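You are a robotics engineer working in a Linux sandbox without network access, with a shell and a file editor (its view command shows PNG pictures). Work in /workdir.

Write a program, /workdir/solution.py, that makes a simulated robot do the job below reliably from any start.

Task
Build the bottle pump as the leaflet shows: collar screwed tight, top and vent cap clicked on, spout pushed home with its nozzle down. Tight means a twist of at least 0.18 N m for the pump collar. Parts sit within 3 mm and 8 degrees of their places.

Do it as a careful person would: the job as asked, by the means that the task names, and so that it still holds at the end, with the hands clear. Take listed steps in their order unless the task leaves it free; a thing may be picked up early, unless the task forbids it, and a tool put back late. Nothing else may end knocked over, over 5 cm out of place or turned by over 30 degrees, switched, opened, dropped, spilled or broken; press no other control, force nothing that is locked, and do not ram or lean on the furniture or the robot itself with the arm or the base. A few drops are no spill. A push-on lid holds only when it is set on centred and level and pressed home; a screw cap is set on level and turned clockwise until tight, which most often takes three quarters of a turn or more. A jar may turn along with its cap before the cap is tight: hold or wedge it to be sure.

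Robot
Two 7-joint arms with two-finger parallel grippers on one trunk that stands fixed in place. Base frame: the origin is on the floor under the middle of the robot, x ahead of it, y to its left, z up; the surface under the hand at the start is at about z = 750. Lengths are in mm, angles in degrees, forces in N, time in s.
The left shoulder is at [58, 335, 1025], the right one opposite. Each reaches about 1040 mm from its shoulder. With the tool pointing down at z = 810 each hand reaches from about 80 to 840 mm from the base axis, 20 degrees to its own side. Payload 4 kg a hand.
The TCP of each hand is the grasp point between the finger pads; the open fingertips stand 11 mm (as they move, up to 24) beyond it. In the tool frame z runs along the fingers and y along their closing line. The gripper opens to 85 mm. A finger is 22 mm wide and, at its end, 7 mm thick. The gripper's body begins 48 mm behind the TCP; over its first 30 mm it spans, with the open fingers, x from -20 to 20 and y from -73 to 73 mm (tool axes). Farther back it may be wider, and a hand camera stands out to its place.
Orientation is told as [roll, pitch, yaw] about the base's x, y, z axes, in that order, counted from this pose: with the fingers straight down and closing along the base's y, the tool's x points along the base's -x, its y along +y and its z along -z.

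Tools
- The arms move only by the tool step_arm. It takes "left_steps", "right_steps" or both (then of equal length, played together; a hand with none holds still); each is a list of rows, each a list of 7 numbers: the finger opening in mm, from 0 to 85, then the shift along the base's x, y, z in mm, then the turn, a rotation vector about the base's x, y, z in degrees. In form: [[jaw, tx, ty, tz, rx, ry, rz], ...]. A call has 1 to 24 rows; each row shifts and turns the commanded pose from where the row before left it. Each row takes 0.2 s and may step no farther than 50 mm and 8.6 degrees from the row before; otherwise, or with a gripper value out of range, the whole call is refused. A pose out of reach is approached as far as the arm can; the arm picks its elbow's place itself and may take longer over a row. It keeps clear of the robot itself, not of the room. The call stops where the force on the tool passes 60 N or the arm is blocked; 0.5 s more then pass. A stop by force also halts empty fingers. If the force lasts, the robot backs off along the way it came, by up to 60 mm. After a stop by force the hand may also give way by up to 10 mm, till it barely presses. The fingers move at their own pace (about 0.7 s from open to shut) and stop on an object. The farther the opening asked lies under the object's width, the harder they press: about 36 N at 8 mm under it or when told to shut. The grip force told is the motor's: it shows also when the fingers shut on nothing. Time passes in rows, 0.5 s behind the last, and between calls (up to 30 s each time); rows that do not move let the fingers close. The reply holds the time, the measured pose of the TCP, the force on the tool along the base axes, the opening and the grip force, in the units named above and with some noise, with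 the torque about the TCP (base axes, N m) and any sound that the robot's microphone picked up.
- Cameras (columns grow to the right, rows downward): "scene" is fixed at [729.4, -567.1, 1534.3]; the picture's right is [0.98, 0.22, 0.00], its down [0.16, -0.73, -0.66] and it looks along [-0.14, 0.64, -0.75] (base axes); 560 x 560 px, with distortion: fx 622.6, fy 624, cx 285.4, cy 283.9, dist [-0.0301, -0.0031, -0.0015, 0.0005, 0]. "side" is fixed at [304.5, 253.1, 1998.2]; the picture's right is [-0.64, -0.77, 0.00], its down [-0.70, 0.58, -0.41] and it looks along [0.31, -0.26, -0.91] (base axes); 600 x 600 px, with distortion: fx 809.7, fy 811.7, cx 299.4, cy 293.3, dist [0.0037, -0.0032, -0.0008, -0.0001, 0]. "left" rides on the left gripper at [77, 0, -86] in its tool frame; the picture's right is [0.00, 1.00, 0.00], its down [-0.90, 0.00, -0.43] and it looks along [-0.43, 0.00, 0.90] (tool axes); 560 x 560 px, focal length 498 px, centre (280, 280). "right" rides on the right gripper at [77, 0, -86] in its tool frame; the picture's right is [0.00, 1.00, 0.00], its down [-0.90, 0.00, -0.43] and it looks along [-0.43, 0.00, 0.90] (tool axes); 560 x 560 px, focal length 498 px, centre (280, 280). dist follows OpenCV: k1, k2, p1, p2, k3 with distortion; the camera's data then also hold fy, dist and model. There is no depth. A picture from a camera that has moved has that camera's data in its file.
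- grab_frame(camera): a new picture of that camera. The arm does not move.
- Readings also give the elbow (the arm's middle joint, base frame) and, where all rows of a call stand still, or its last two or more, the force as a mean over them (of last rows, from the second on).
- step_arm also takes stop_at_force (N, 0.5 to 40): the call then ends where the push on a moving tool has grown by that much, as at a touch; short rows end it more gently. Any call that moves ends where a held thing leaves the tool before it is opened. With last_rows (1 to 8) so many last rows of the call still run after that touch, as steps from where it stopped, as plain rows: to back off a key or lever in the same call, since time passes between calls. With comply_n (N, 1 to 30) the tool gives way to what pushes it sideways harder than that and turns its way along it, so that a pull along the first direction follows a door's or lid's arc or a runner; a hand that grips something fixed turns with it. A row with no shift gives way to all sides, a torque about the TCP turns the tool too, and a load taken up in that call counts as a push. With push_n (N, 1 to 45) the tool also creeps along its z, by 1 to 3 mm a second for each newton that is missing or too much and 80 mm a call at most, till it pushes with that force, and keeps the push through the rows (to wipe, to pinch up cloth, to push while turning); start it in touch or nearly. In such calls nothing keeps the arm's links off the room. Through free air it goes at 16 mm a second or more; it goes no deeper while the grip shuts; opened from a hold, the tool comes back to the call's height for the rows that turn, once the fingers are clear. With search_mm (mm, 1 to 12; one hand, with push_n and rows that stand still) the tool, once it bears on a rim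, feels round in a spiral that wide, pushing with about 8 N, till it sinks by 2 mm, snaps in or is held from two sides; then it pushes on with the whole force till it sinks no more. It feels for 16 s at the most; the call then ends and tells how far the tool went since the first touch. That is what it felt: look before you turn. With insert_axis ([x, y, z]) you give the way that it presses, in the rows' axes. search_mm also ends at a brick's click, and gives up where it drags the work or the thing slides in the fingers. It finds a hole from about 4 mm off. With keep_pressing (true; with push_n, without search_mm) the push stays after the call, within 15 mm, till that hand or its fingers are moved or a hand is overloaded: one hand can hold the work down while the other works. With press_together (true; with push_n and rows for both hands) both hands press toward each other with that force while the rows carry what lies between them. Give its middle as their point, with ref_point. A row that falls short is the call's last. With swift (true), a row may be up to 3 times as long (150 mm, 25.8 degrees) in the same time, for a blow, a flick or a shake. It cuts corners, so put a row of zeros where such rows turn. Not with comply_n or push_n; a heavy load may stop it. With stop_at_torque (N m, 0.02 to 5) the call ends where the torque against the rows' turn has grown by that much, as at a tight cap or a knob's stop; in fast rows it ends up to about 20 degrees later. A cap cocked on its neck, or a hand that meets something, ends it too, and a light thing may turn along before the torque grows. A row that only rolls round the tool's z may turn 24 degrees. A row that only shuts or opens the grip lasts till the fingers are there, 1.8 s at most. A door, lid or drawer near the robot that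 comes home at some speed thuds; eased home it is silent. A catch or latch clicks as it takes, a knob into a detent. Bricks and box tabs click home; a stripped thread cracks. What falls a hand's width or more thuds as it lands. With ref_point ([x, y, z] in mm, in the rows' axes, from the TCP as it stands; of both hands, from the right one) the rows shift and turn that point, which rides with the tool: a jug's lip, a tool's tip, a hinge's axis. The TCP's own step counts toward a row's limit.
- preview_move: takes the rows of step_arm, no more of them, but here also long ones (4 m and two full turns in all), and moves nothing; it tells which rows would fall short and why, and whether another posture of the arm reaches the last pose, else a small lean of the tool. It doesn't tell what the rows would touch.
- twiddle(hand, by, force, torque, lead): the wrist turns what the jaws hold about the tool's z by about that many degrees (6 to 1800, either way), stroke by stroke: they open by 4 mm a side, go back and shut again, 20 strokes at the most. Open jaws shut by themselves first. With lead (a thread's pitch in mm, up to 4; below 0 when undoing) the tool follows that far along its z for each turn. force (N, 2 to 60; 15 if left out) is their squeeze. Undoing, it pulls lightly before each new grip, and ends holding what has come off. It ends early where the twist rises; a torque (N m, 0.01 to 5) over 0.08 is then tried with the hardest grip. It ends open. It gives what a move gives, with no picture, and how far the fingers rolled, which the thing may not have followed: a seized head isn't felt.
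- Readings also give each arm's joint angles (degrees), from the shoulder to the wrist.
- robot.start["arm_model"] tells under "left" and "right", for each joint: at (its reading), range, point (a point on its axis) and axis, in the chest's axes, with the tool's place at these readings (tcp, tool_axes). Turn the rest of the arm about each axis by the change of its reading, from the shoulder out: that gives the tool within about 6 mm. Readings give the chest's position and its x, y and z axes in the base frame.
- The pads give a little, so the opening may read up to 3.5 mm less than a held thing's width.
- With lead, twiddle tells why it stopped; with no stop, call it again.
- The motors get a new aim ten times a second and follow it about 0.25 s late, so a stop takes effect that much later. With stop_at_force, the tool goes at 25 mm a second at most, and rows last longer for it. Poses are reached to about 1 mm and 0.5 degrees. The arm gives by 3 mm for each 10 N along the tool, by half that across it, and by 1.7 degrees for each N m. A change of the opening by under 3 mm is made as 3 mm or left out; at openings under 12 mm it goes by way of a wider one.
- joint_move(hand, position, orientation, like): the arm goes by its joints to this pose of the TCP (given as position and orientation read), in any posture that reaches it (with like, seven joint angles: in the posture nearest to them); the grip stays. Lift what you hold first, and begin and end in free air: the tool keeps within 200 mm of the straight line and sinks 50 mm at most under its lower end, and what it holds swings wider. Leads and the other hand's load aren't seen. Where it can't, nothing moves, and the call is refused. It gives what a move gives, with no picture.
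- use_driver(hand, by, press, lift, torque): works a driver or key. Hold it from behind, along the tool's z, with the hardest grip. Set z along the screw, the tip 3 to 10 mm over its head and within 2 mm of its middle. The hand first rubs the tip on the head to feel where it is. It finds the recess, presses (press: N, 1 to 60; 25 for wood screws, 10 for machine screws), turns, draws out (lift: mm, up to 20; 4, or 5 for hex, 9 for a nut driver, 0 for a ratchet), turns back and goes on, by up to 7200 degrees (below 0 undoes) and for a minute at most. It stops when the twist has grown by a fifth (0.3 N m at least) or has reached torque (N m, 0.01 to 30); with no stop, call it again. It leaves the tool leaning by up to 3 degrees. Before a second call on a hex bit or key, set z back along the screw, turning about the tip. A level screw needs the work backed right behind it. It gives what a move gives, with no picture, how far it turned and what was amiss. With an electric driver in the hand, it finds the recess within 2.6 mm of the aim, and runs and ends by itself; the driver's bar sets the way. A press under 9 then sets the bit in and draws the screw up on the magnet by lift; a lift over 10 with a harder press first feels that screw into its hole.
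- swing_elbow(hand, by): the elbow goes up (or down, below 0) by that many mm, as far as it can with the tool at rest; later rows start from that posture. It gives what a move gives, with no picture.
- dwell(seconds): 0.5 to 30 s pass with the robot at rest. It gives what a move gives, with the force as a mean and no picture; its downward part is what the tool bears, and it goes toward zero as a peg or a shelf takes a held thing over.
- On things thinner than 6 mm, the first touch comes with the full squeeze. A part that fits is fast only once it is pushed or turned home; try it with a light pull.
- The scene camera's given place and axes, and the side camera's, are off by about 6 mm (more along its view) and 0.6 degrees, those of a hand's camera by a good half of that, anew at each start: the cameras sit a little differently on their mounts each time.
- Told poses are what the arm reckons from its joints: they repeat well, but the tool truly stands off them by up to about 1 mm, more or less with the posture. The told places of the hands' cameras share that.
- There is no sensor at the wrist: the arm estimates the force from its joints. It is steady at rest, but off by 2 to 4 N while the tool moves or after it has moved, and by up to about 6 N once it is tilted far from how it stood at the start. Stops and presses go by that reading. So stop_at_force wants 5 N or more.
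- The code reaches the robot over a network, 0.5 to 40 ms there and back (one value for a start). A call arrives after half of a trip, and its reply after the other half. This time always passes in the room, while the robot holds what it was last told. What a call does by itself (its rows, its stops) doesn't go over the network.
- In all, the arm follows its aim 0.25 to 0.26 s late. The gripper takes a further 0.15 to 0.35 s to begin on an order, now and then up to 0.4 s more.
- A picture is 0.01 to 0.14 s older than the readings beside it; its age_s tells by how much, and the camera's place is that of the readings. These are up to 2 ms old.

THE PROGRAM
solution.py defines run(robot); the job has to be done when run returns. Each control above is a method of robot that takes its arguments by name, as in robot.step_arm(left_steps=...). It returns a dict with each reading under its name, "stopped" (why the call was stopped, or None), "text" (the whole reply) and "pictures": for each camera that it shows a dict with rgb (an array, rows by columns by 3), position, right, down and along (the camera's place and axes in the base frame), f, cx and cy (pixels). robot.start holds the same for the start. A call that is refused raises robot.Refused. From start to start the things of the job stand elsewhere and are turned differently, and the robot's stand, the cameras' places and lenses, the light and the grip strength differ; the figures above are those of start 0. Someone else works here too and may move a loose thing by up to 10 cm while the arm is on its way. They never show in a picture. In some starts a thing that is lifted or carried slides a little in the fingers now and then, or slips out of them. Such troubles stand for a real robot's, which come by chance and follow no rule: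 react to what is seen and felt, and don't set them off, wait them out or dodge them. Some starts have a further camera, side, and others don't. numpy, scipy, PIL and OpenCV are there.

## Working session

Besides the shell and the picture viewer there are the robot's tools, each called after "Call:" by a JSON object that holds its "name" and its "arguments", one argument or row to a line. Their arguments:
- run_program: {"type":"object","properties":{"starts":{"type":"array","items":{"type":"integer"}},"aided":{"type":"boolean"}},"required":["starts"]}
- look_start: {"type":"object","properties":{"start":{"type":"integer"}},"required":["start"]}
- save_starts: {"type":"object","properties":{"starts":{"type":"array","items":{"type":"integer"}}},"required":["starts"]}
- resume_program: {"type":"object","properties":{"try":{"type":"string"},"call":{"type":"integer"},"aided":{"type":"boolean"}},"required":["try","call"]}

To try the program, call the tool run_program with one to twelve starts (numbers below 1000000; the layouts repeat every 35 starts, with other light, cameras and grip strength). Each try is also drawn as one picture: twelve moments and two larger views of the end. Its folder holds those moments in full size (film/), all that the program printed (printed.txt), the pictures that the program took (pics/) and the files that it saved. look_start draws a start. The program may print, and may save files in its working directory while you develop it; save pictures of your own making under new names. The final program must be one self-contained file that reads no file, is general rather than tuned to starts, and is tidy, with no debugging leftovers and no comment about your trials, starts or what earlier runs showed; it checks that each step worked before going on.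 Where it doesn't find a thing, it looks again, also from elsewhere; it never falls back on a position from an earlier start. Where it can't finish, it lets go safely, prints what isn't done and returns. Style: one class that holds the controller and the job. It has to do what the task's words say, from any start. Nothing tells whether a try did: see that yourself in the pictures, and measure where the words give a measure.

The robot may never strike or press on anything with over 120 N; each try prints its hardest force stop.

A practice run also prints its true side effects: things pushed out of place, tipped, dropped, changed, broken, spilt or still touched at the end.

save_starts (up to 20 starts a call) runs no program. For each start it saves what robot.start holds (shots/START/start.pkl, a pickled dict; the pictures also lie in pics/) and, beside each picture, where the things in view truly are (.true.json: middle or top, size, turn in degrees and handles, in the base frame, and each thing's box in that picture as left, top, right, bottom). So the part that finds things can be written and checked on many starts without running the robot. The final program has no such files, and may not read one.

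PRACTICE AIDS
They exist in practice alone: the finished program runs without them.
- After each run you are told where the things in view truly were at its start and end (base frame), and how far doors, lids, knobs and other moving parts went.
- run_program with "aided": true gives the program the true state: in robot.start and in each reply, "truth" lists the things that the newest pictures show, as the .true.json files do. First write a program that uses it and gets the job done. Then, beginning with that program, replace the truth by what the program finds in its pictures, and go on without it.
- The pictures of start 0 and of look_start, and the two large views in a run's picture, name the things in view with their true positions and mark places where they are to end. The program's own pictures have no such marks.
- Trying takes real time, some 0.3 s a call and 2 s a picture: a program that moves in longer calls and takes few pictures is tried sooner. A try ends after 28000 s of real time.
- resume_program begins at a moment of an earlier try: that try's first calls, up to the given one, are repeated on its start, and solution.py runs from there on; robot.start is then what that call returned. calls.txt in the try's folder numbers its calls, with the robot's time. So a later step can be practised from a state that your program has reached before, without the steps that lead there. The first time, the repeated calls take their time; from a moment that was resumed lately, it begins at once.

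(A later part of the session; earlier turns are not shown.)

```bash
cd /workdir; ls; wc -l src/*.py; cat b.sh; cat py
```

```text
H.pkl
M1.pkl
__pycache__
all.txt
b.sh
bench.py
bench2.py
dev.py
devrun.py
ds.py
dv.py
e.py
e1.py
e10.py
e11.py
e12.py
e13.py
e14.py
e15.py
e2.py
e20.py
e21.py
e22.py
e23.py
e3.py
e4.py
e5.py
e6.py
e7.py
e8.py
e9.py
ed.py
ev1.py
evg.py
evs.py
ex.py
fake.py
lg
mkplaces.py
mkx3.py
pics
py
runs
sb.pkl
sb_a.py
sb_c.py
sb_e.py
sb_list.py
sbc.log
sbc.pkl
shots
solution.py
src
src_bak3
src_bak4
src_bak5
src_bak6
start0
t.py
t1.py
t2.py
t3.py
util.py
v
valve.pkl
vv.py
x1.py
x2.py
x3.py
xlib.py
   84 src/a_geom.py
  162 src/b_shapes.py
  179 src/c_vision.py
  384 src/d_find.py
  896 src/e_ctrl.py
    2 src/z_run.py
 1707 total
#!/bin/bash
cd /workdir; cat src/[a-y]_*.py devrun.py "$@" > solution.py; python3 -m py_compile solution.py
#!/bin/bash
cd /workdir; PYTHONPATH=$PYTHONPATH:/workdir python3 "$@"
```

```bash
cd /workdir; cat src/a_geom.py src/b_shapes.py
```

```text
"""Builds the bottle pump with two arms, guided by the cameras on the hands."""
from contextlib import suppress
from functools import lru_cache, partial
from heapq import heapify, heappop, heappush
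from itertools import product
from types import SimpleNamespace as Record

import cv2
import numpy as np
from scipy.optimize import least_squares
from scipy.spatial import KDTree
from scipy.spatial.transform import Rotation

X, Y, Z = np.eye(3)
DOWN = np.diag([-1.0, 1.0, -1.0])
TABLE = 750.2
WORKSPACE = ((200, -550), (1000, 650))


# ------------------------------------------------------------------ geometry

def unit(v):
    return v / (np.linalg.norm(v, axis=-1, keepdims=True) + 1e-12)


def turn(vector):
    """Rotation matrix of a rotation vector in degrees."""
    return cv2.Rodrigues(np.radians(np.asarray(vector, float)))[0]


def turn_of(R):
    return Rotation.from_matrix(R).as_rotvec(degrees=True)


def angle(a, b):
    return np.degrees(np.arccos(np.clip(unit(a) @ unit(b), -1, 1)))


def swing(a, b):
    """The least rotation that takes direction a to direction b."""
    return turn(unit(np.cross(a, b)) * angle(a, b))


def bearing(v):
    return np.degrees(np.arctan2(v[1], v[0]))


def wrap(degrees):
    return (degrees + 180) % 360 - 180


def pose(t=(0, 0, 0), R=np.eye(3)):
    T = np.eye(4)
    T[:3, :3], T[:3, 3] = R, t
    return T


def inverse(T):
    return pose(-T[:3, :3].T @ T[:3, 3], T[:3, :3].T)


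def apply(T, points):
    return np.asarray(points, float) @ T[:3, :3].T + T[:3, 3]


def shifted(T, by):
    return pose(T[:3, 3] + by, T[:3, :3])


def upright(T):
    """The pose stood straight on the table."""
    return pose(np.r_[T[:2, 3], TABLE], turn(Z * bearing(T[:3, 0])))


def tool_axes(yaw, lean=0.0, roll=0.0):
    """Fingers down and the camera toward -x, then rolled, leaned about the closing line and yawed."""
    return turn(Z * yaw) @ turn(Y * lean) @ turn(X * roll) @ DOWN


def fingertip(opening):
    """How far the fingertips stand beyond the TCP; the fingers swing on 57 mm links."""
    return np.sqrt(57.15 ** 2 - (opening / 2 - 5) ** 2) - 32.6


# -------------------------------------------------------------------- shapes
# A shape is a list of solids (turned profiles and boxes), each with its own frame and colour.

CELL = 0.2


def turned(profile, colour, frame=pose(), ends=True):
    """Solid of revolution about z; the closed (r, z) profile runs counter-clockwise."""
    p = np.array(profile, float)
    low = np.array([0, p[:, 1].min() - 1])
    size = ((p.max(0) + 1 - low) / CELL).astype(int) + 2
    grid = np.zeros(size[::-1], np.uint8)
    cv2.fillPoly(grid, [np.round((p - low) / CELL * 16).astype(np.int32)], 1, shift=4)
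    grid = cv2.erode(grid, np.ones((3, 3), np.uint8)).astype(bool)
    return Record(profile=p, low=low, grid=grid, colour=colour, frame=frame, ends=ends, wire=None)


def rod(radius, z0, z1, colour, frame=pose(), ends=True):
    return turned([(0, z0), (radius, z0), (radius, z1), (0, z1)], colour, frame, ends)


def box(low, high, colour, frame=pose()):
    return Record(profile=None, low=np.minimum(low, high), high=np.maximum(low, high), colour=colour, frame=frame, wire=None)


def coil():
    """The spring: a tube to the fingers, seven turns of wire to the eye."""
    solid = turned([(12.5, 0), (14.2, 0), (14.2, 40), (12.5, 40)], "wire")
    t = np.linspace(0, 7, 421)
    solid.wire = np.c_[13.05 * np.cos(2 * np.pi * t), 13.05 * np.sin(2 * np.pi * t),
                       np.interp(t, [0, 1, 6, 7], [0.8, 2.4, 37.6, 39.2])]
    solid.grid[:] = False
    return solid


def contains(solid, points):
    q = apply(inverse(solid.frame), points)
    if solid.profile is None:
        return np.all((q > solid.low + CELL) & (q < solid.high - CELL), axis=-1)
    rows, cols = solid.grid.shape
    i = np.clip((q[..., 2] - solid.low[1]) / CELL + 0.5, 0, rows - 1).astype(int)
    j = np.minimum(np.hypot(q[..., 0], q[..., 1]) / CELL + 0.5, cols - 1).astype(int)
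    return solid.grid[i, j]


def solid_edges(solid, eye, gap):
    """Points and tangents on the outlines and sharp creases that a solid shows to the eye."""
    points, tangents = [np.zeros((0, 3))], [np.zeros((0, 3))]

    def line(a, b):
        n = int(np.linalg.norm(b - a) / gap)
        points.append(a + np.outer((np.arange(n) + 0.5) / max(n, 1), b - a))
        tangents.append(np.tile(unit(b - a), (n, 1)))

    eye = apply(inverse(solid.frame), eye)
    if solid.wire is not None:
        every = slice(None, None, int(gap) + 1)
        middle, run = solid.wire[every], unit(np.gradient(solid.wire, axis=0))[every]
        points += [middle + s * unit(np.cross(run, eye - middle)) for s in (-0.8, 0.8)]
        tangents += [run, run]
    elif solid.profile is None:
        for k in range(3):
            for first in (solid.low, solid.high):
                for second in (solid.low, solid.high):
                    a = np.roll([solid.low[k], first[(k + 1) % 3], second[(k + 2) % 3]], k).astype(float)
                    line(a, a + np.eye(3)[k] * (solid.high - solid.low)[k])
    else:
        p = solid.profile
        run = unit(np.roll(p, -1, 0) - p)
        normal = np.c_[run[:, 1], -run[:, 0]]
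        rho, phi = np.hypot(eye[0], eye[1]) + 1e-9, np.arctan2(eye[1], eye[0])
        for k, (r, z) in enumerate(p):
            if r == 0:
                continue
            if solid.ends:
                th = np.linspace(0, 2 * np.pi, int(2 * np.pi * r / gap) + 6, endpoint=False)
                before, after = (n[0] * (rho * np.cos(th - phi) - r) + n[1] * (eye[2] - z) > 0
                                 for n in (normal[k - 1], normal[k]))
                th = th[(before != after) | (before & after & (run[k - 1] @ run[k] < 0.72))]
                points.append(np.c_[r * np.cos(th), r * np.sin(th), np.full(len(th), z)])
                tangents.append(np.c_[-np.sin(th), np.cos(th), np.zeros(len(th))])
            if normal[k, 0] > 0.1:
                c = (r - normal[k, 1] * (eye[2] - z) / normal[k, 0]) / rho
                if abs(c) < 1:
                    for th in (phi + np.arccos(c), phi - np.arccos(c)):
                        line(*(np.array([a * np.cos(th), a * np.sin(th), b]) for a, b in (p[k], p[(k + 1) % len(p)])))
    return apply(solid.frame, np.vstack(points)), np.vstack(tangents) @ solid.frame[:3, :3].T


def solid_points(solid, gap):
    """Points all over the surface of a solid."""
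    if solid.profile is None:
        spans = [np.linspace(a, b, int((b - a) / gap) + 2) for a, b in zip(solid.low, solid.high)]
        return apply(solid.frame, np.stack(np.meshgrid(*spans), -1).reshape(-1, 3))
    rings = []
    for a, b in zip(solid.profile, np.roll(solid.profile, -1, 0)):
        for r, z in np.linspace(a, b, int(np.linalg.norm(b - a) / gap) + 1, endpoint=False):
            th = np.linspace(0, 2 * np.pi, int(2 * np.pi * r / gap) + 1, endpoint=False)
            rings.append(np.c_[r * np.cos(th), r * np.sin(th), np.full(len(th), z)])
    return apply(solid.frame, np.vstack(rings))


def painted_points(shape, gap=2.0):
    """Surface points of a shape, and their colours."""
    clouds = [solid_points(solid, gap) for solid in shape]
    return np.vstack(clouds), np.repeat([solid.colour for solid in shape], [len(c) for c in clouds])


@lru_cache(None)
def surface(name, gap=2.0):
    return painted_points(SHAPES[name], gap)


@lru_cache(None)
def finger_shape(opening):
    """The two pads first, then boxes round the fingers and knuckles behind them."""
    a, tip = opening / 2, fingertip(opening)
    return [box((-w, s * (a + y0), tip - z0), (w, s * (a + y1), tip - z1), "dark")
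            for w, y0, y1, z0, z1 in ((11, 0, 7.5, 37.5, 0), (8, 7, 15, 40, 5), (14, 2, 24, 48, 35), (20, 2, 45, 75, 42))
            for s in (-1, 1)]


def spout_shape():
    """The plug's end is the origin; the tube runs along x and the nozzle points along -z."""
    along_x = pose(R=turn(Y * 90))
    bend = [np.array([91 + 11.5 * np.sin(a), 0, 11.5 * (np.cos(a) - 1)]) for a in np.radians([0, 30, 60, 90])]
    return ([rod(5.9, 0, 91, "white", along_x), rod(9, 25, 31, "blue", along_x),
             turned([(0, -34), (5.5, -34), (7.5, -29), (7.5, -19.5), (0, -19.5)], "blue", pose((102.5, 0, 0))),
             rod(5.9, -20, -11.5, "white", pose((102.5, 0, 0)), False)]
            + [rod(5.9, -1, np.linalg.norm(b - a) + 1, "white", pose(a, swing(Z, b - a)), False)
               for a, b in zip(bend, bend[1:])])


OUTLET = pose((50.1, 0, 58))
TRAY_FLOOR = 4.8
PEG = np.array([-44.0, 0.0, 58.0])
SHAPES = {
    "body": [turned([(0, 40), (25, 40), (25, 92), (22.4, 92), (21.4, 91), (21.4, 78), (11, 78), (11, 88), (8.4, 88),
                     (7.4, 87), (7.4, 66), (0, 66)], "white"),
             turned([(0, 0), (35.9, 0), (33, 30), (25, 40), (0, 40)], "blue"),
             turned([(6.4, -27), (9.4, -27), (9.4, 0), (8.2, 0), (6.4, -1.8)], "white", OUTLET @ pose(R=turn(Y * 90))),
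             box((-52.4, -8.6, 46.6), (-22, 8.6, 57.6), "white"),
             rod(4, 0, 7, "white", pose(PEG))],
    "vent cap": [turned([(0, 9), (4.2, 9), (4.2, 0), (7.9, 0), (7.9, 16), (6.5, 18), (0, 18)], "orange")],
    "valve": [turned([(0, 0), (5.62, 0), (7, 1.4), (7, 11.4), (4.9, 11.4), (4.9, 20.2), (7, 20.2), (7, 31), (6.05, 32), (0, 32)], "green")],
    "spring": [coil()],
    "spring cap": [turned([(0, 0), (9.8, 0), (11.3, 1.5), (11.3, 6), (15, 6), (15, 14.2), (13.5, 16), (0, 16)], "dark")],
    "bellows": [turned([(0, 48), (17, 48), (17, 0), (21, 0), (21, 6), (24.5, 6), (24.5, 9), (20.5, 9), (21, 49),
                        (20, 50), (8, 50), (8, 56.8), (6.8, 58), (0, 58)], "white")],
    "collar": [turned([(25.5, 0), (29, 0), (29, 16.6), (27.6, 18), (22.3, 18), (22.3, 15), (25.5, 15)], "blue")],
    "top": [turned([(0, 8), (8.2, 8), (8.2, 1.2), (9.4, 0), (26, 0), (26, 15), (24.8, 18.3), (22.2, 21.7), (12, 23.4),
                    (0, 24)], "blue")],
    "spout": spout_shape(),
    "tray": [box((-260, -120, 0), (260, 120, TRAY_FLOOR), "grey")]
            + [box((-246, s * 117, 0), (246, s * 120, 9.7), "grey") for s in (-1, 1)]
            + [box((s * 257, -106, 0), (s * 260, 106, 9.7), "grey") for s in (-1, 1)]
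            + [box((x - 3.5, 59.5, 0), (x + 3.5, 83, 45.7), "grey") for x in (-207, -140)]
            + [turned([(7.3, 0), (11.5, 0), (11.5, 17), (7.3, 17)], "grey", pose((-205, -75, 0)))],
    "leaflet": [box((-210, 0, 0), (210, 1, 328), "white", pose(R=turn(X * -36)))],
}
```

```bash
cd /workdir; cat src/c_vision.py src/d_find.py
```

```text
# -------------------------------------------------------------------- vision

def make_view(picture, mount, tool, opening):
    """A hand camera's picture with its pose (corrected by mount), edge maps and the fingers in front of it."""
    told = pose(picture["position"], np.array([picture["right"], picture["down"], picture["along"]]).T)
    image = cv2.GaussianBlur(picture["rgb"].astype(np.float32), (0, 0), 0.7)
    image *= 100 / max(np.median(image), 10)
    return Record(image=image, camera=told @ mount, f=picture["f"], centre=np.array([picture["cx"], picture["cy"]]) - 0.5,
                  tool=tool, blockers=[(finger_shape(round(opening, 1)), tool)], maps={})


def project(view, points):
    q = (points - view.camera[:3, 3]) @ view.camera[:3, :3]
    return view.centre + view.f * q[..., :2] / np.maximum(q[..., 2:], 1)


def in_frame(view, uv, margin=3):
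    return np.all((uv > margin) & (uv < np.array(view.image.shape[1::-1]) - 1 - margin), axis=-1)


def sample(image, uv):
    flat = uv.reshape(-1, 2).astype(np.float32)
    n = len(flat)
    flat = np.vstack([flat, np.zeros((-n % 1024 + 1024, 2), np.float32)]).reshape(-1, 1024, 2)
    out = cv2.remap(image, flat, None, cv2.INTER_LINEAR, borderMode=cv2.BORDER_REPLICATE)
    return out.reshape(-1, *image.shape[2:])[:n].reshape(*uv.shape[:-1], *image.shape[2:])


def hidden(points, eye, blockers):
    """Which points have one of the (shape, pose) blockers between them and the eye."""
    steps = np.r_[np.arange(0.6, 6, 0.6), np.arange(6, 100, 1.5)]
    rays = points[:, None] + unit(eye - points)[:, None] * steps[:, None]
    result = np.zeros(len(points), bool)
    for shape, T in blockers:
        local = apply(inverse(T), rays)
        for solid in shape:
            result |= contains(solid, local).any(1)
    return result


def visible_edges(view, shape, T, pixels=5.0, blockers=()):
    """Edge points of a shape at pose T that the view sees, in the shape's frame, and their picture normals."""
    eye = view.camera[:3, 3]
    gap = pixels * np.linalg.norm(eye - T[:3, 3]) / view.f
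    found = [solid_edges(solid, apply(inverse(T), eye), gap) for solid in shape]
    points, tangents = (np.vstack(part) for part in zip(*found))
    world = apply(T, points)
    uv = project(view, world)
    along = project(view, apply(T, points + 0.1 * tangents)) - uv
    keep = in_frame(view, uv)
    keep[keep] = ~hidden(world[keep], eye, [(shape, T)] + view.blockers + list(blockers))
    return points[keep], unit(along[keep])[:, ::-1] * [1, -1]


def edge_map(view, blur):
    """Colour structure tensor of the picture, relative to the local brightness."""
    if blur not in view.maps:
        level = np.log(cv2.GaussianBlur(view.image, (0, 0), 0.8) + 12)
        gx, gy = (cv2.Sobel(level, cv2.CV_32F, *d, scale=1 / 8) for d in ((1, 0), (0, 1)))
        tensor = np.dstack([(gx * gx).sum(2), (gx * gy).sum(2), (gy * gy).sum(2)])
        size = np.sqrt(tensor[..., 0] + tensor[..., 2])
        floor = max(3 * np.median(size), 0.02)
        tensor /= (size ** 2 + floor ** 2)[..., None]
        view.maps[blur] = cv2.GaussianBlur(np.dstack([tensor[..., 0] - tensor[..., 2], 2 * tensor[..., 1]]), (0, 0), blur)
    return view.maps[blur]


def edge_agreement(view, uv, normals, blur):
    """From -1 to 1: how clearly the picture has edges at these places, lying across these normals."""
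    m = sample(edge_map(view, blur), uv)
    return (m[..., 0] * (normals[:, 0] ** 2 - normals[:, 1] ** 2) + m[..., 1] * 2 * normals[:, 0] * normals[:, 1]) * in_frame(view, uv)


def moved(T, p, axes, centre):
    """T shifted by p[:3] along the axes and turned by p[3:] about them, round the centre."""
    R = turn(axes @ p[3:])
    return pose(centre - R @ centre + axes @ p[:3], R) @ T


def hunt(views, shape, T, leeway, axes, centre, blockers):
    """A random search, from blurred to sharp, for the pose near T at which the edges agree best."""
    random, scale = np.random.default_rng(0), views[-1].f / np.linalg.norm(centre - views[-1].camera[:3, 3])
    mean, scatter, found = np.zeros(6), np.diag(leeway), T
    for blur in (1.8, 1.4, 1.1, 0.8, 0.6, 0.5):
        tries = mean + random.normal(size=(400, 6)) @ scatter
        turns = Rotation.from_rotvec(tries[:, 3:] @ axes.T, degrees=True).as_matrix().transpose(0, 2, 1)
        score, count = 0, 1e-9
        for view in views:
            points, normals = visible_edges(view, shape, found, 8, blockers)
            points = (apply(T, points) - centre) @ turns + (centre + tries[:, :3] @ axes.T)[:, None]
            score += edge_agreement(view, project(view, points), normals, max(round(blur * scale), 1.2)).sum(1)
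            count += len(normals)
        best = tries[np.argsort(0.002 * ((tries / (leeway + 1e-6)) ** 2).sum(1) - score / count)[:30]]
        mean = best.mean(0)
        scatter, found = np.linalg.qr((best - mean) / 4.5)[1], moved(T, mean, axes, centre)
    return found


def nearest_edges(view, uv, normals, reach):
    """For each place: the offset along its normal to the likeliest edge, and how strong that is (0 to 1)."""
    offsets = np.arange(-reach - 1, reach + 1.01, 0.5)
    lines = uv[:, None] + normals[:, None] * offsets[:, None]
    side = normals[:, None, ::-1] * [1, -1]
    profile = sum(sample(view.image, lines + k * side) for k in (-1.5, 0, 1.5)) / 3
    slope = np.linalg.norm(profile[:, 2:] - profile[:, :-2], axis=2) / (profile.mean((1, 2))[:, None] + 15)
    a, b, c = slope[:, :-2], slope[:, 1:-1], slope[:, 2:]
    strength = b ** 2 / (b ** 2 + 0.05 ** 2) * (b >= a) * (b > c)
    k = np.argmax(strength * np.sqrt(b) * np.exp(-0.5 * (offsets[2:-2] / (0.7 * reach)) ** 2), axis=1)
    a, b, c, strength = (v[np.arange(len(uv)), k] for v in (a, b, c, strength))
    return offsets[2:-2][k] + 0.25 * np.clip((a - c) / np.minimum(a - 2 * b + c, -1e-9), -1, 1), strength


def adjust(groups, spread, reaches=(5, 4, 3, 2, 2)):
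    """Robust least squares of model edges against picture edges.

    Each group is (view, shape, place, blockers); place(p) gives the shape's pose for parameters p, which
    have the prior spreads given. Returns p and the share of the model's edges that the pictures bear out.
    """
    spread = np.maximum(np.asarray(spread, float), 1e-6)
    p, support = np.zeros(len(spread)), 0.0
    for reach in reaches:
        rows, gaps, strengths = [], [], []
        for view, shape, place, blockers in groups:
            points, normals = visible_edges(view, shape, place(p), blockers=blockers)
            uv = project(view, apply(place(p), points))
            gap, strength = nearest_edges(view, uv, normals, reach)
            rows.append(np.stack([((project(view, apply(place(p + 0.01 * e), points)) - uv) * normals).sum(1) / 0.01
                                  for e in np.eye(len(p))], 1))
            gaps.append(gap)
            strengths.append(strength)
        J, gap, strength = np.vstack(rows), np.concatenate(gaps), np.concatenate(strengths)
        if len(gap) < 12:
            return p, 0.0
        step = np.zeros(len(p))
        for scale in (reach, reach / 2, reach / 3, reach / 3):
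            weight = 0.5 * strength / (1 + ((gap - J @ step) / scale) ** 2) ** 2
            step = np.linalg.solve(J.T * weight @ J + np.diag(spread ** -2), J.T * weight @ gap - p / spread ** 2)
        p = p + step
        support = np.mean(strength * np.exp(-0.5 * (gap - J @ step) ** 2))
    return p, support


def fit(views, shape, T, leeway, axes=np.eye(3), pivot=(0, 0, 0), blockers=()):
    """The pose near T that suits the pictures best, and their support for it.

    leeway: the likely shifts along the axes (mm) and turns about them (degrees); pivot: in the shape's frame.
    """
    leeway = np.array(leeway, float)
    T = hunt(views, shape, T, leeway, axes, apply(T, pivot), blockers)
    place = partial(moved, T, axes=axes, centre=apply(T, pivot))
    p, support = adjust([(view, shape, place, blockers) for view in views], np.minimum(leeway, 5))
    return place(p), support


def fit_mount(views, shape, T):
    """The correction of the camera's mount, the shape's pose and the support, from views of it standing near T."""
    told, mark = [view.camera for view in views], Z * 70
    seen = [project(view, apply(fit([view], shape, T, [7, 7, 4, 0, 0, 3])[0], mark)) for view in views]

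    def misfit(p):
        gaps = [project(view, apply(T, mark) + np.r_[p[3:], 0] - view.camera[:3, :3] @ p[:3]) - uv for view, uv in zip(views, seen)]
        return np.r_[np.concatenate(gaps) / 2, p / 5]

    p = least_squares(misfit, np.zeros(5), loss="soft_l1").x
    mount, T = pose(p[:3]), shifted(T, np.r_[p[3:], 0])
    for reach in (7, 5, 4, 3, 2, 2):
        def place(p, view, k):
            shown = pose(T[:3, 3] + p[6:9] + p[10 + 3 * k:13 + 3 * k], turn(Z * p[9]) @ T[:3, :3])
            return view.camera @ inverse(pose(p[:3], turn(p[3:6]))) @ inverse(view.camera) @ shown

        for view, camera in zip(views, told):
            view.camera = camera @ mount
        groups = [(view, shape, partial(place, view=view, k=k), ()) for k, view in enumerate(views)]
        p, support = adjust(groups, [3] * 3 + [0.15] * 3 + [3, 3, 0, 3] + [0.15] * 3 * len(views), (reach,))
        mount = mount @ pose(p[:3], turn(p[3:6]))
        T = pose(T[:3, 3] + p[6:9], turn(Z * p[9]) @ T[:3, :3])
    return mount, T, support


# ------------------------------------------------------------ finding things

TINTS = {"grey": (-0.05, 0.01), "wood": (0.05, -0.28), "orange": (0.53, -0.67), "green": (-0.68, -0.44), "blue": (-0.41, 0.49)}
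TWO_ENDED = ("vent cap", "valve", "spring cap", "bellows", "collar", "top")


def colour_map(view, colour):
    """From 0 to 1: how well each pixel suits a colour. "open" marks what the hand leaves in sight."""
    if colour not in view.maps:
        level = np.log(view.image + 8)
        tint = level[..., ::2] - level[..., 1:2]
        few, plain = tint[::8, ::8].reshape(-1, 1, 2), np.array([TINTS["grey"], TINTS["wood"]])
        cast = np.zeros(2)
        for _ in range(3):
            nearest = np.argmin(((few - cast - plain) ** 2).sum(2), 1)
            cast = np.median(few[:, 0] - plain[nearest], axis=0)
        odds = {name: np.exp(-((tint - np.float32(cast + t)) ** 2).sum(2) / 0.04) + 1e-20 for name, t in TINTS.items()}
        total = sum(odds.values())
        maps = {name: odd / total for name, odd in odds.items()}
        light = level[..., 2] - np.median(level[..., 2])
        scale = view.f / max(view.camera[2, 3] - TABLE - 40, 60)
        on_wood = cv2.morphologyEx(cv2.blur(maps["wood"], (9, 9)), cv2.MORPH_CLOSE, np.ones((int(40 * scale) * 2 + 1,) * 2))
        maps["white"] = maps["grey"] * np.clip((light + 0.5 * on_wood) / 0.45, 0, 1)
        maps["dark"] = maps["grey"] * np.clip(-light / 0.55, 0, 1)
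        disc = cv2.getStructuringElement(cv2.MORPH_ELLIPSE, (int(1.6 * scale) * 2 + 3,) * 2)
        thin = cv2.morphologyEx(level[..., 2], cv2.MORPH_CLOSE, disc) - cv2.morphologyEx(level[..., 2], cv2.MORPH_OPEN, disc)
        maps["wire"] = (maps["grey"] + maps["wood"]) * np.clip((thin - np.median(thin)) / 0.25, 0, 1)
        maps["open"] = np.ones(light.shape, np.float32)
        for boxes, T in view.blockers:
            for solid in boxes:
                corners = project(view, apply(T, solid_points(solid, 999)))
                cv2.fillConvexPoly(maps["open"], cv2.convexHull(corners.astype(np.int32)), 0)
        maps["open"] = cv2.erode(maps["open"], np.ones((25, 25)))
        view.maps.update(maps)
    return view.maps[colour]


def colour_share(view, name, T, blockers):
    """How well the picture has the part's colour where it would show at pose T."""
    points = apply(T, surface(name, 3.0)[0])
    uv = project(view, points)
    keep = in_frame(view, uv) & ~hidden(points, view.camera[:3, 3], [(SHAPES[name], T), *view.blockers, *blockers])
    return sample(colour_map(view, SHAPES[name][0].colour), uv[keep]).sum() / max(keep.sum(), 1)


def colour_layer(views, grid, colour, height):
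    """A colour map merged from several views on a level grid."""
    total, count = 0, 0
    for view in views:
        K = np.array([[view.f, 0, view.centre[0]], [0, view.f, view.centre[1]], [0, 0, 1]])
        H = K @ inverse(view.camera)[:3] @ [[grid.cell, 0, grid.low[0]], [0, grid.cell, grid.low[1]], [0, 0, height], [0, 0, 1]]
        values, seen = (cv2.warpPerspective(colour_map(view, key), H, grid.size, flags=cv2.INTER_LINEAR | cv2.WARP_INVERSE_MAP)
                        for key in (colour, "open"))
        seen *= H[2, 0] * np.arange(grid.size[0]) + H[2, 1] * np.arange(grid.size[1])[:, None] + H[2, 2] > 0
        total, count = total + values * seen, count + seen
    return total / np.maximum(count, 0.5)


def make_grid(low, high, cell):
    return Record(low=np.array(low, float), cell=cell, size=tuple(int(n) for n in (np.array(high) - low) / cell + 1))


def cells_of(grid, points):
    """Row and column indices of the points, held within the grid."""
    cells = np.clip(np.round((points[:, :2] - grid.low) / grid.cell).astype(int), 0, np.array(grid.size) - 1)
    return cells[:, 1], cells[:, 0]


def colour_kernels(points, colours, cell):
    """Seen from above: each colour, its mean height, and a kernel that weighs its patches against their surroundings."""
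    reach = (int(np.abs(points[:, :2]).max() / cell) + 6) * cell
    grid = make_grid((-reach, -reach), (reach + 0.1, reach + 0.1), cell)
    order = np.argsort(points[:, 2])
    uppermost = np.full(grid.size, -1)
    uppermost[cells_of(grid, points[order])] = order
    for colour in np.unique(colours):
        patch = (uppermost >= 0) & (colours[uppermost] == colour)
        if patch.sum() > 3:
            distance = cv2.distanceTransform(np.uint8(~patch), cv2.DIST_L2, 3)
            halo = (distance > 1.5) & (distance < 4.5)
            yield colour, points[uppermost[patch], 2].mean(), np.float32(patch / patch.sum() - halo / halo.sum())


def colour_matches(views, grid, cloud, attitudes, taken, peaks, floor=TABLE + 2):
    """(score, pose) pairs, best first, for coloured points resting on the floor in one of the attitudes.

    Nothing is looked for where there are taken points.
    """
    blocked = np.zeros(grid.size[::-1], np.uint8)
    blocked[cells_of(grid, taken)] = 1
    free = cv2.dilate(blocked, np.ones((3, 3))) == 0
    layer = lru_cache(None)(lambda colour, height: colour_layer(views, grid, colour, height))
    found = []
    for R in attitudes:
        points = cloud[0] @ R.T
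        foot = np.r_[points[:, :2].mean(0), points[:, 2].min() - floor]
        score = free * np.mean([cv2.filter2D(layer(colour, 5 * round(height / 5)), -1, kernel, borderType=cv2.BORDER_CONSTANT)
                                for colour, height, kernel in colour_kernels(points - foot, cloud[1], grid.cell)], axis=0)
        for _ in range(peaks):
            _, best, _, at = cv2.minMaxLoc(score)
            found.append((best, pose(np.r_[grid.low + grid.cell * np.array(at), 0] - foot, R)))
            cv2.circle(score, at, int(12 / grid.cell), -1, -1)
    return sorted(found, key=lambda pair: -pair[0])


def cloud_of(places, gap=2.0):
    """Surface points of the things at their places."""
    return np.vstack([np.zeros((0, 3))] + [apply(T, surface(name, gap)[0]) for name, T in places.items()])


def middle(name):
    points = surface(name)[0]
    return (points.min(0) + points.max(0)) / 2


def stands(T):
    return angle(T[:3, 2], Z) < 35


def flipped(name, T):
    """The part in the same place with its ends swapped."""
    return T @ pose(2 * middle(name)[2] * Z, turn(X * 180))


def fit_part(views, name, T, leeway, axes, pivot, blockers=()):
    """As fit, about a pivot in the base frame; the spring's wire may begin anywhere round its axis."""
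    guesses = [T @ pose(R=turn(Z * spin)) for spin in range(0, 360, 60 if name == "spring" else 360)]
    return max((fit(views, SHAPES[name], guess, leeway, axes, apply(inverse(guess), pivot), blockers) for guess in guesses),
               key=lambda pair: pair[1])


def refine(views, name, T, extras=()):
    """The pose near T of a loose part, and its support; extras are solids fitted to the part."""
    lying, axes = abs(T[2, 2]) < 0.9, T[:3, :3]
    if name == "spring":
        leeway, axes = (4, 4, 1.5, 1, 1, 60), np.eye(3)
        if lying:
            leeway, axes = (4, 4, 1.5, 60, 1, 8), turn(Z * bearing(T[:3, 2]))
    elif name == "spout":
        leeway = (4, 4, 4, 20, 4, 6)
    else:
        tilt = 8 if lying else 3
        leeway = (4, 4, 4, tilt, tilt, 2 * tilt * (name == "body"))
    return fit(views, SHAPES[name] + list(extras), T, leeway, axes, middle(name))


def settled(views, name, T, tray):
    """The part's pose near T: flat on the table or in the tray, unless the views show it leaning on the tray's edge."""
    T, support = refine(views, name, T)
    if name == "spout" or not stands(T):
        return T
    beyond = 0 if tray is None else (np.abs(apply(inverse(tray), T[:3, 3])[:2]) - SHAPES["tray"][0].high[:2]).max()
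    lift, centre = middle(name)[2] * Z, apply(T, middle(name)[2] * Z)
    sight = unit(centre - views[-1].camera[:3, 3])
    centre += sight * (TABLE + TRAY_FLOOR * (beyond < 0) + lift[2] - centre[2]) / sight[2]
    flat = pose(centre - lift, swing(T[:3, 2], Z) @ T[:3, :3])
    flat, flat_support = fit_part(views, name, flat, [2, 2, 0, 0, 0, 6], np.eye(3), centre)
    note("flat", name, support, flat_support, "beyond %.0f" % beyond, T=flat)
    return T if abs(beyond) < PARTS[name].width / 2 + 12 and support > flat_support + 0.04 else flat


def find_furniture(views):
    """The places of the tray and of the leaflet, as far as the views show them."""
    grid, places = make_grid(*WORKSPACE, 5), {}
    headings = [turn(Z * yaw) for yaw in range(-180, 0, 2)]
    score, T = colour_matches(views, grid, surface("tray", 4.5), headings, cloud_of({}), 1, TABLE)[0]
    if score > 0.4:
        T, _ = fit(views, SHAPES["tray"][1:5], T, [3, 3, 0, 0, 0, 1])
        ends = [(fit(views, SHAPES["tray"][5:], T @ end, [2, 2, 2, 0, 0, 0])[1], T @ end) for end in (pose(), pose(R=turn(Z * 180)))]
        places["tray"] = max(ends, key=lambda pair: pair[0])[1]
    strips = np.array(list(product(range(-208, 209, 4), range(-18, 19, 4), [0])), float)
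    colours = np.where(strips[:, 1] > 0, "grey", "wood")
    near_tray = np.vstack([cloud_of(places, 4.5) + (x, y, 0) for x, y in product((-20, 20), repeat=2)])
    score, T = colour_matches(views, grid, (strips, colours), headings[25:66], near_tray, 1, TABLE)[0]
    if score > 0.25:
        places["leaflet"] = fit(views, SHAPES["leaflet"], T, [3, 3, 0, 0, 0, 1])[0]
    return places


def attitudes(name, tilt=0):
    """The ways in which a part may rest: as it is laid out, or tilted from that by so many degrees."""
    round_about = [turn(Z * yaw) for yaw in range(0, 360, 10)]
    if name == "spout":
        return [R @ turn(X * roll) for R in round_about for roll in (0, 60, 95, 120, -60, -95, -120)]
    if name == "body":
        return [R @ turn(Y * 97) @ turn(Z * spin) for R in round_about for spin in (90, -90)] if tilt else round_about
    return [R @ turn(Y * tilt) for R in {0: round_about[:1], 45: round_about[::2], 90: round_about[:18]}[tilt]]


def taken_by(places, name):
    """Points of the things among which a part cannot be."""
    return cloud_of({key: T for key, T in places.items() if key not in ("tray", name)})


def find_part(views, grid, name, ways, taken, floor=TABLE + 2, extras=(), either_end=False):
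    """The likeliest (merit, pose) of a part that rests on the grid in one of these ways, away from the taken points."""
    matches = colour_matches(views, grid, painted_points(SHAPES[name] + list(extras)), ways, taken, 4, floor)
    results = []
    for score, T in matches[:4]:
        if score > 0.5 * matches[0][0] or not results:
            for guess in [T, flipped(name, T)][:1 + either_end]:
                found, support = refine(views, name, guess, extras)
                results.append((np.sqrt(max(score, 0)) * support ** 2 * (0.96 if found[2, 2] < -0.7 else 1), found))
    return max(results, key=lambda pair: pair[0])


def find_stray(views, grid, name, taken, extras=(), close=False):
    """The likeliest (merit, pose) of a part that may have fallen any way up; close views also show if it leans on something.

    It is not sought where the views show the taken points.
    """
    for view in views:
        uv, free = project(view, taken), np.ones_like(colour_map(view, "open"))
        free[tuple(uv[in_frame(view, uv, 0)].astype(int).T[::-1])] = 0
        view.maps["open"] *= cv2.morphologyEx(free, cv2.MORPH_OPEN, np.ones((11, 11)))
    tilts = (0,) if name == "spout" else (0, 45, 90) if close and name in TWO_ENDED else (0, 90)
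    found = [find_part(views, grid, name, attitudes(name, tilt), taken, extras=extras, either_end=name in TWO_ENDED) for tilt in tilts]
    return max(found, key=lambda pair: pair[0])


def grid_around(name, T):
    points = apply(T, surface(name)[0])
    return make_grid(points.min(0)[:2] - 25, points.max(0)[:2] + 25, 2)


def find_again(views, name, T, taken):
    """(merit, pose) of a part that is expected to rest as at T."""
    return find_part(views, grid_around(name, T), name, [T[:3, :3]], taken, apply(T, surface(name)[0])[:, 2].min())


# ------------------------------------------------------------------ planning

WRIST, NEAREST, REACH = 310, 280, 726
EYE = np.array([77.0, 0.0, -86.0])
HAND_BOXES = [box(low, high, "dark") for low, high in (((-20, -45, -80), (20, 45, -48)), ((-45, -45, -310), (45, 45, -80)),
                                                       ((58, -22, -108), (96, 22, -68)), ((0, -45, -190), (96, 45, -140)),
                                                       ((-70, -35, -140), (0, 35, -110)))]


def part(width, tips, band, seat=(0, 0, 0), press=6, slack=3.5):
    """width: between the pads; tips: of the fingers, and band: the middle of what they can hold, above its foot;
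    seat: of its foot on the body, met within slack when it is pressed down."""
    return Record(width=width, tips=tips, band=band, seat=np.array(seat, float), press=press, slack=slack)


PARTS = {
    "body": part(50, 72, 82),
    "top": part(52, 4, 8, (0, 0, 133.4), press=20, slack=1),
    "collar": part(58, 4, 8, (0, 0, 90), slack=1.5),
    "bellows": part(42, 24, 32, (0, 0, 84), press=11),
    "valve": part(14, 18, 25, (0, 0, 78)),
    "vent cap": part(16, 3, 9, PEG, press=16, slack=1),
    "spout": part(12, 0, 0),
    "spring cap": part(30, 4, 10, (0, 0, 112)),
    "spring": part(28.4, 19, 24, (0, 0, 78), slack=5),
}
SCREWED, PITCH = 81, 3
PLUG = 25
FUTILE = 100


@lru_cache(None)
def hand_points(opening):
    return np.vstack([solid_points(solid, 15) for solid in finger_shape(opening) + HAND_BOXES])


def clearance(tool, opening, points):
    """The least gap between the hand and the points or the table."""
    q = apply(inverse(tool), points[np.abs(points - tool[:3, 3]).max(1) < 330])
    gaps = [np.linalg.norm(np.maximum(np.maximum(b.low - q, q - b.high), 0), axis=1).min(initial=99)
            for b in finger_shape(opening) + HAND_BOXES]
    return min(*gaps, apply(tool, hand_points(opening))[:, 2].min() - TABLE)


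def grip_pose(tips, R, width):
    """The tool's pose with the middle of the fingertips at a point."""
    return pose(tips - R[:, 2] * fingertip(width), R)


def camera_pose(target, R, distance):
    """The tool's pose with its camera facing a point."""
    return pose(target - R @ (EYE + distance * np.array([-0.43, 0, 0.903])), R)


def standing_grasps(name, T):
    """(cost, tool pose) of grasps from above, along the part's axis or leaning from it."""
    spec, axis = PARTS[name], T[:3, 2]
    for lean in (0, 8, -8, 16, -16, 24, -24, 32, 40):
        for extra in (0, 4):
            height = spec.tips + 11 * abs(np.sin(np.radians(lean))) + extra
            for yaw in range(0, 360, 15):
                R = swing(Z, axis) @ tool_axes(yaw, lean)
                yield abs(lean) / 8 + (lean < 0) / 2 + extra / 2, grip_pose(T[:3, 3] + axis * height, R, spec.width)


def resting(name, R, spot):
    """The pose of a part that rests on the table in attitude R, its middle over the spot."""
    return pose(np.r_[spot - (R @ middle(name))[:2], TABLE - (surface(name, 4.0)[0] @ R[2]).min()], R)


def pitched(held, pitch):
    """The attitude of a held part that is stood upright and then pitched about the fingers' closing line."""
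    axis = held[:3, 2]
    across = unit(Y - axis * axis[1])
    return turn(Y * pitch) @ np.array([np.cross(across, axis), across, axis]) @ held[:3, :3]


def fallen_grasps(name, T):
    """Grasps of a part on its side or its head; all but the futile ones can set it down a quarter turn nearer to upright."""
    spec, lying, hand = PARTS[name], abs(T[2, 2]) < 0.7, hand_points(PARTS[name].width + 11)
    yaws = bearing(T[:3, 2]) + np.arange(0, 360, 180 if lying else 45)
    level = np.eye(3) if lying else swing(Z * np.sign(T[2, 2]), T[:3, 2])
    for yaw, lean in product(yaws, (-44, -38, -32, -26, -13, 0, 13, 26, 46, 52, 58, 64)):
        R = level @ tool_axes(yaw, lean)
        for depth, aside in product((2, 4, 7, 10), (0, -3, 3, -6, 6, -8, 8)):
            G = grip_pose(apply(T, Z * spec.band) + R[:, 2] * depth + R[:, 0] * aside, R, spec.width)
            if apply(G, hand)[:, 2].min() > TABLE - 1:
                held = inverse(G) @ T
                room = max(apply(resting(name, pitched(held, pitch), (0, 0)) @ inverse(held), hand)[:, 2].min() - TABLE
                           for pitch in ([0] if lying else [90, -90]))
                yield (FUTILE if room < -1 else 1.5 * max(3 - room, 0)) + abs(aside) / 4 + (10 - depth) / 3, G


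def spout_grasps(T):
    """Grasps across the tube; those near its middle, with the camera over the nozzle end, can put it in directly."""
    along = T[:3, 0]
    level = swing(unit(along * [1, 1, 0]), along)
    for flip, lean, roll in product((0, 180), (0, -10, 10, -20, 20, -30, 30), (0, 8, -8, 16, -16, 28, -28)):
        R = level @ tool_axes(bearing(along) + 180 + flip, lean, roll)
        for x, depth in product((58, 50, 68, 77, 43, 11), (11, 7, 4, 1)):
            regrasp = flip > 0 or lean > 0 or x < 50
            cost = 7 * regrasp + abs(lean) / 8 + abs(roll) / 10 + min(abs(x - 58) / 10, 2) + (11 - depth) / 3
            yield cost, grip_pose(apply(T, (x, 0, 0)) + R[:, 2] * depth, R, PARTS["spout"].width)


def pushes(name, T, others):
    """(cost, tool pose) of shut fingers beside a part, the tool's x toward free room; a part that could roll goes along its axis."""
    points = apply(T, surface(name, 5.0)[0])
    centre, floor = apply(T, middle(name)), points[:, 2].min()
    walls = KDTree(others[others[:, 2] > floor + 3, :2])
    for yaw in range(0, 360, 15):
        way = tool_axes(yaw)[:, 0]
        gaps = np.array([walls.query((points + way * far)[:, :2], distance_upper_bound=20)[0] for far in (12, 24, 36)]).clip(0, 20)
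        rolling = abs(np.cross(way, T[:3, 2])[2]) * (name != "spout")
        for height in (3, 8):
            tips = np.r_[(centre - way * (((centre - points) @ way).max() + 17))[:2], floor + height]
            yield 40 * (gaps < 2).mean() + 5 - gaps[-1].min() / 4 + 8 * rolling + height / 3 - way[0], grip_pose(tips, tool_axes(yaw), 0)


def tilt_and_twist(start, goal):
    """The turn that swings the tool to its new direction, and the twist about that direction which is then left."""
    tilt = swing(start[:3, 2], goal[:3, 2])
    return turn_of(tilt), turn_of((tilt @ start[:3, :3]).T @ goal[:3, :3])[2]


def between(start, goal, pace=40.0, long_way=False):
    """Poses along the straight line; the tool swings and twists evenly."""
    tilt, twist = tilt_and_twist(start, goal)
    twist -= long_way * 360 * np.sign(twist)
    shift = goal[:3, 3] - start[:3, 3]
    n = int(max(np.linalg.norm(shift) / pace, (np.linalg.norm(tilt) + abs(twist)) / min(8.0, pace))) + 1
    return [pose(start[:3, 3] + shift * k, turn(tilt * k) @ start[:3, :3] @ turn(Z * twist * k)) for k in np.linspace(0, 1, n + 1)]


def steps_through(poses, pace=40.0):
    """(shift, turn) steps that lead through the poses."""
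    fine = poses[:1] + [T for a, b in zip(poses, poses[1:]) if not np.allclose(a, b) for T in between(a, b, pace)[1:]]
    return [(b[:3, 3] - a[:3, 3], turn_of(b[:3, :3] @ a[:3, :3].T)) for a, b in zip(fine, fine[1:])]


def lifted(poses, carried, obstacles, low):
    """The poses raised till the carried points pass over the obstacles; if low, they also sink where there is room."""
    grid = make_grid(*WORKSPACE, 6)
    heights = np.full(grid.size[::-1], TABLE, np.float32)
    np.maximum.at(heights, cells_of(grid, obstacles), obstacles[:, 2])
    heights = cv2.dilate(heights, np.ones((7, 7)))
    heights += 12 + (heights - TABLE) / 5 if low else 18
    needs = np.array([(heights[cells_of(grid, c)] - c[:, 2]).max() for c in (apply(T, carried) for T in poses)])
    ends = [0, -1] if low else slice(None)
    needs[ends] = np.maximum(needs[ends], 0)
    apart = np.abs(np.subtract.outer(np.arange(len(poses)), np.arange(len(poses))))
    return [shifted(T, Z * lift) for T, lift in zip(poses, (needs - apart * (25 if low else 12)).max(1))]
```

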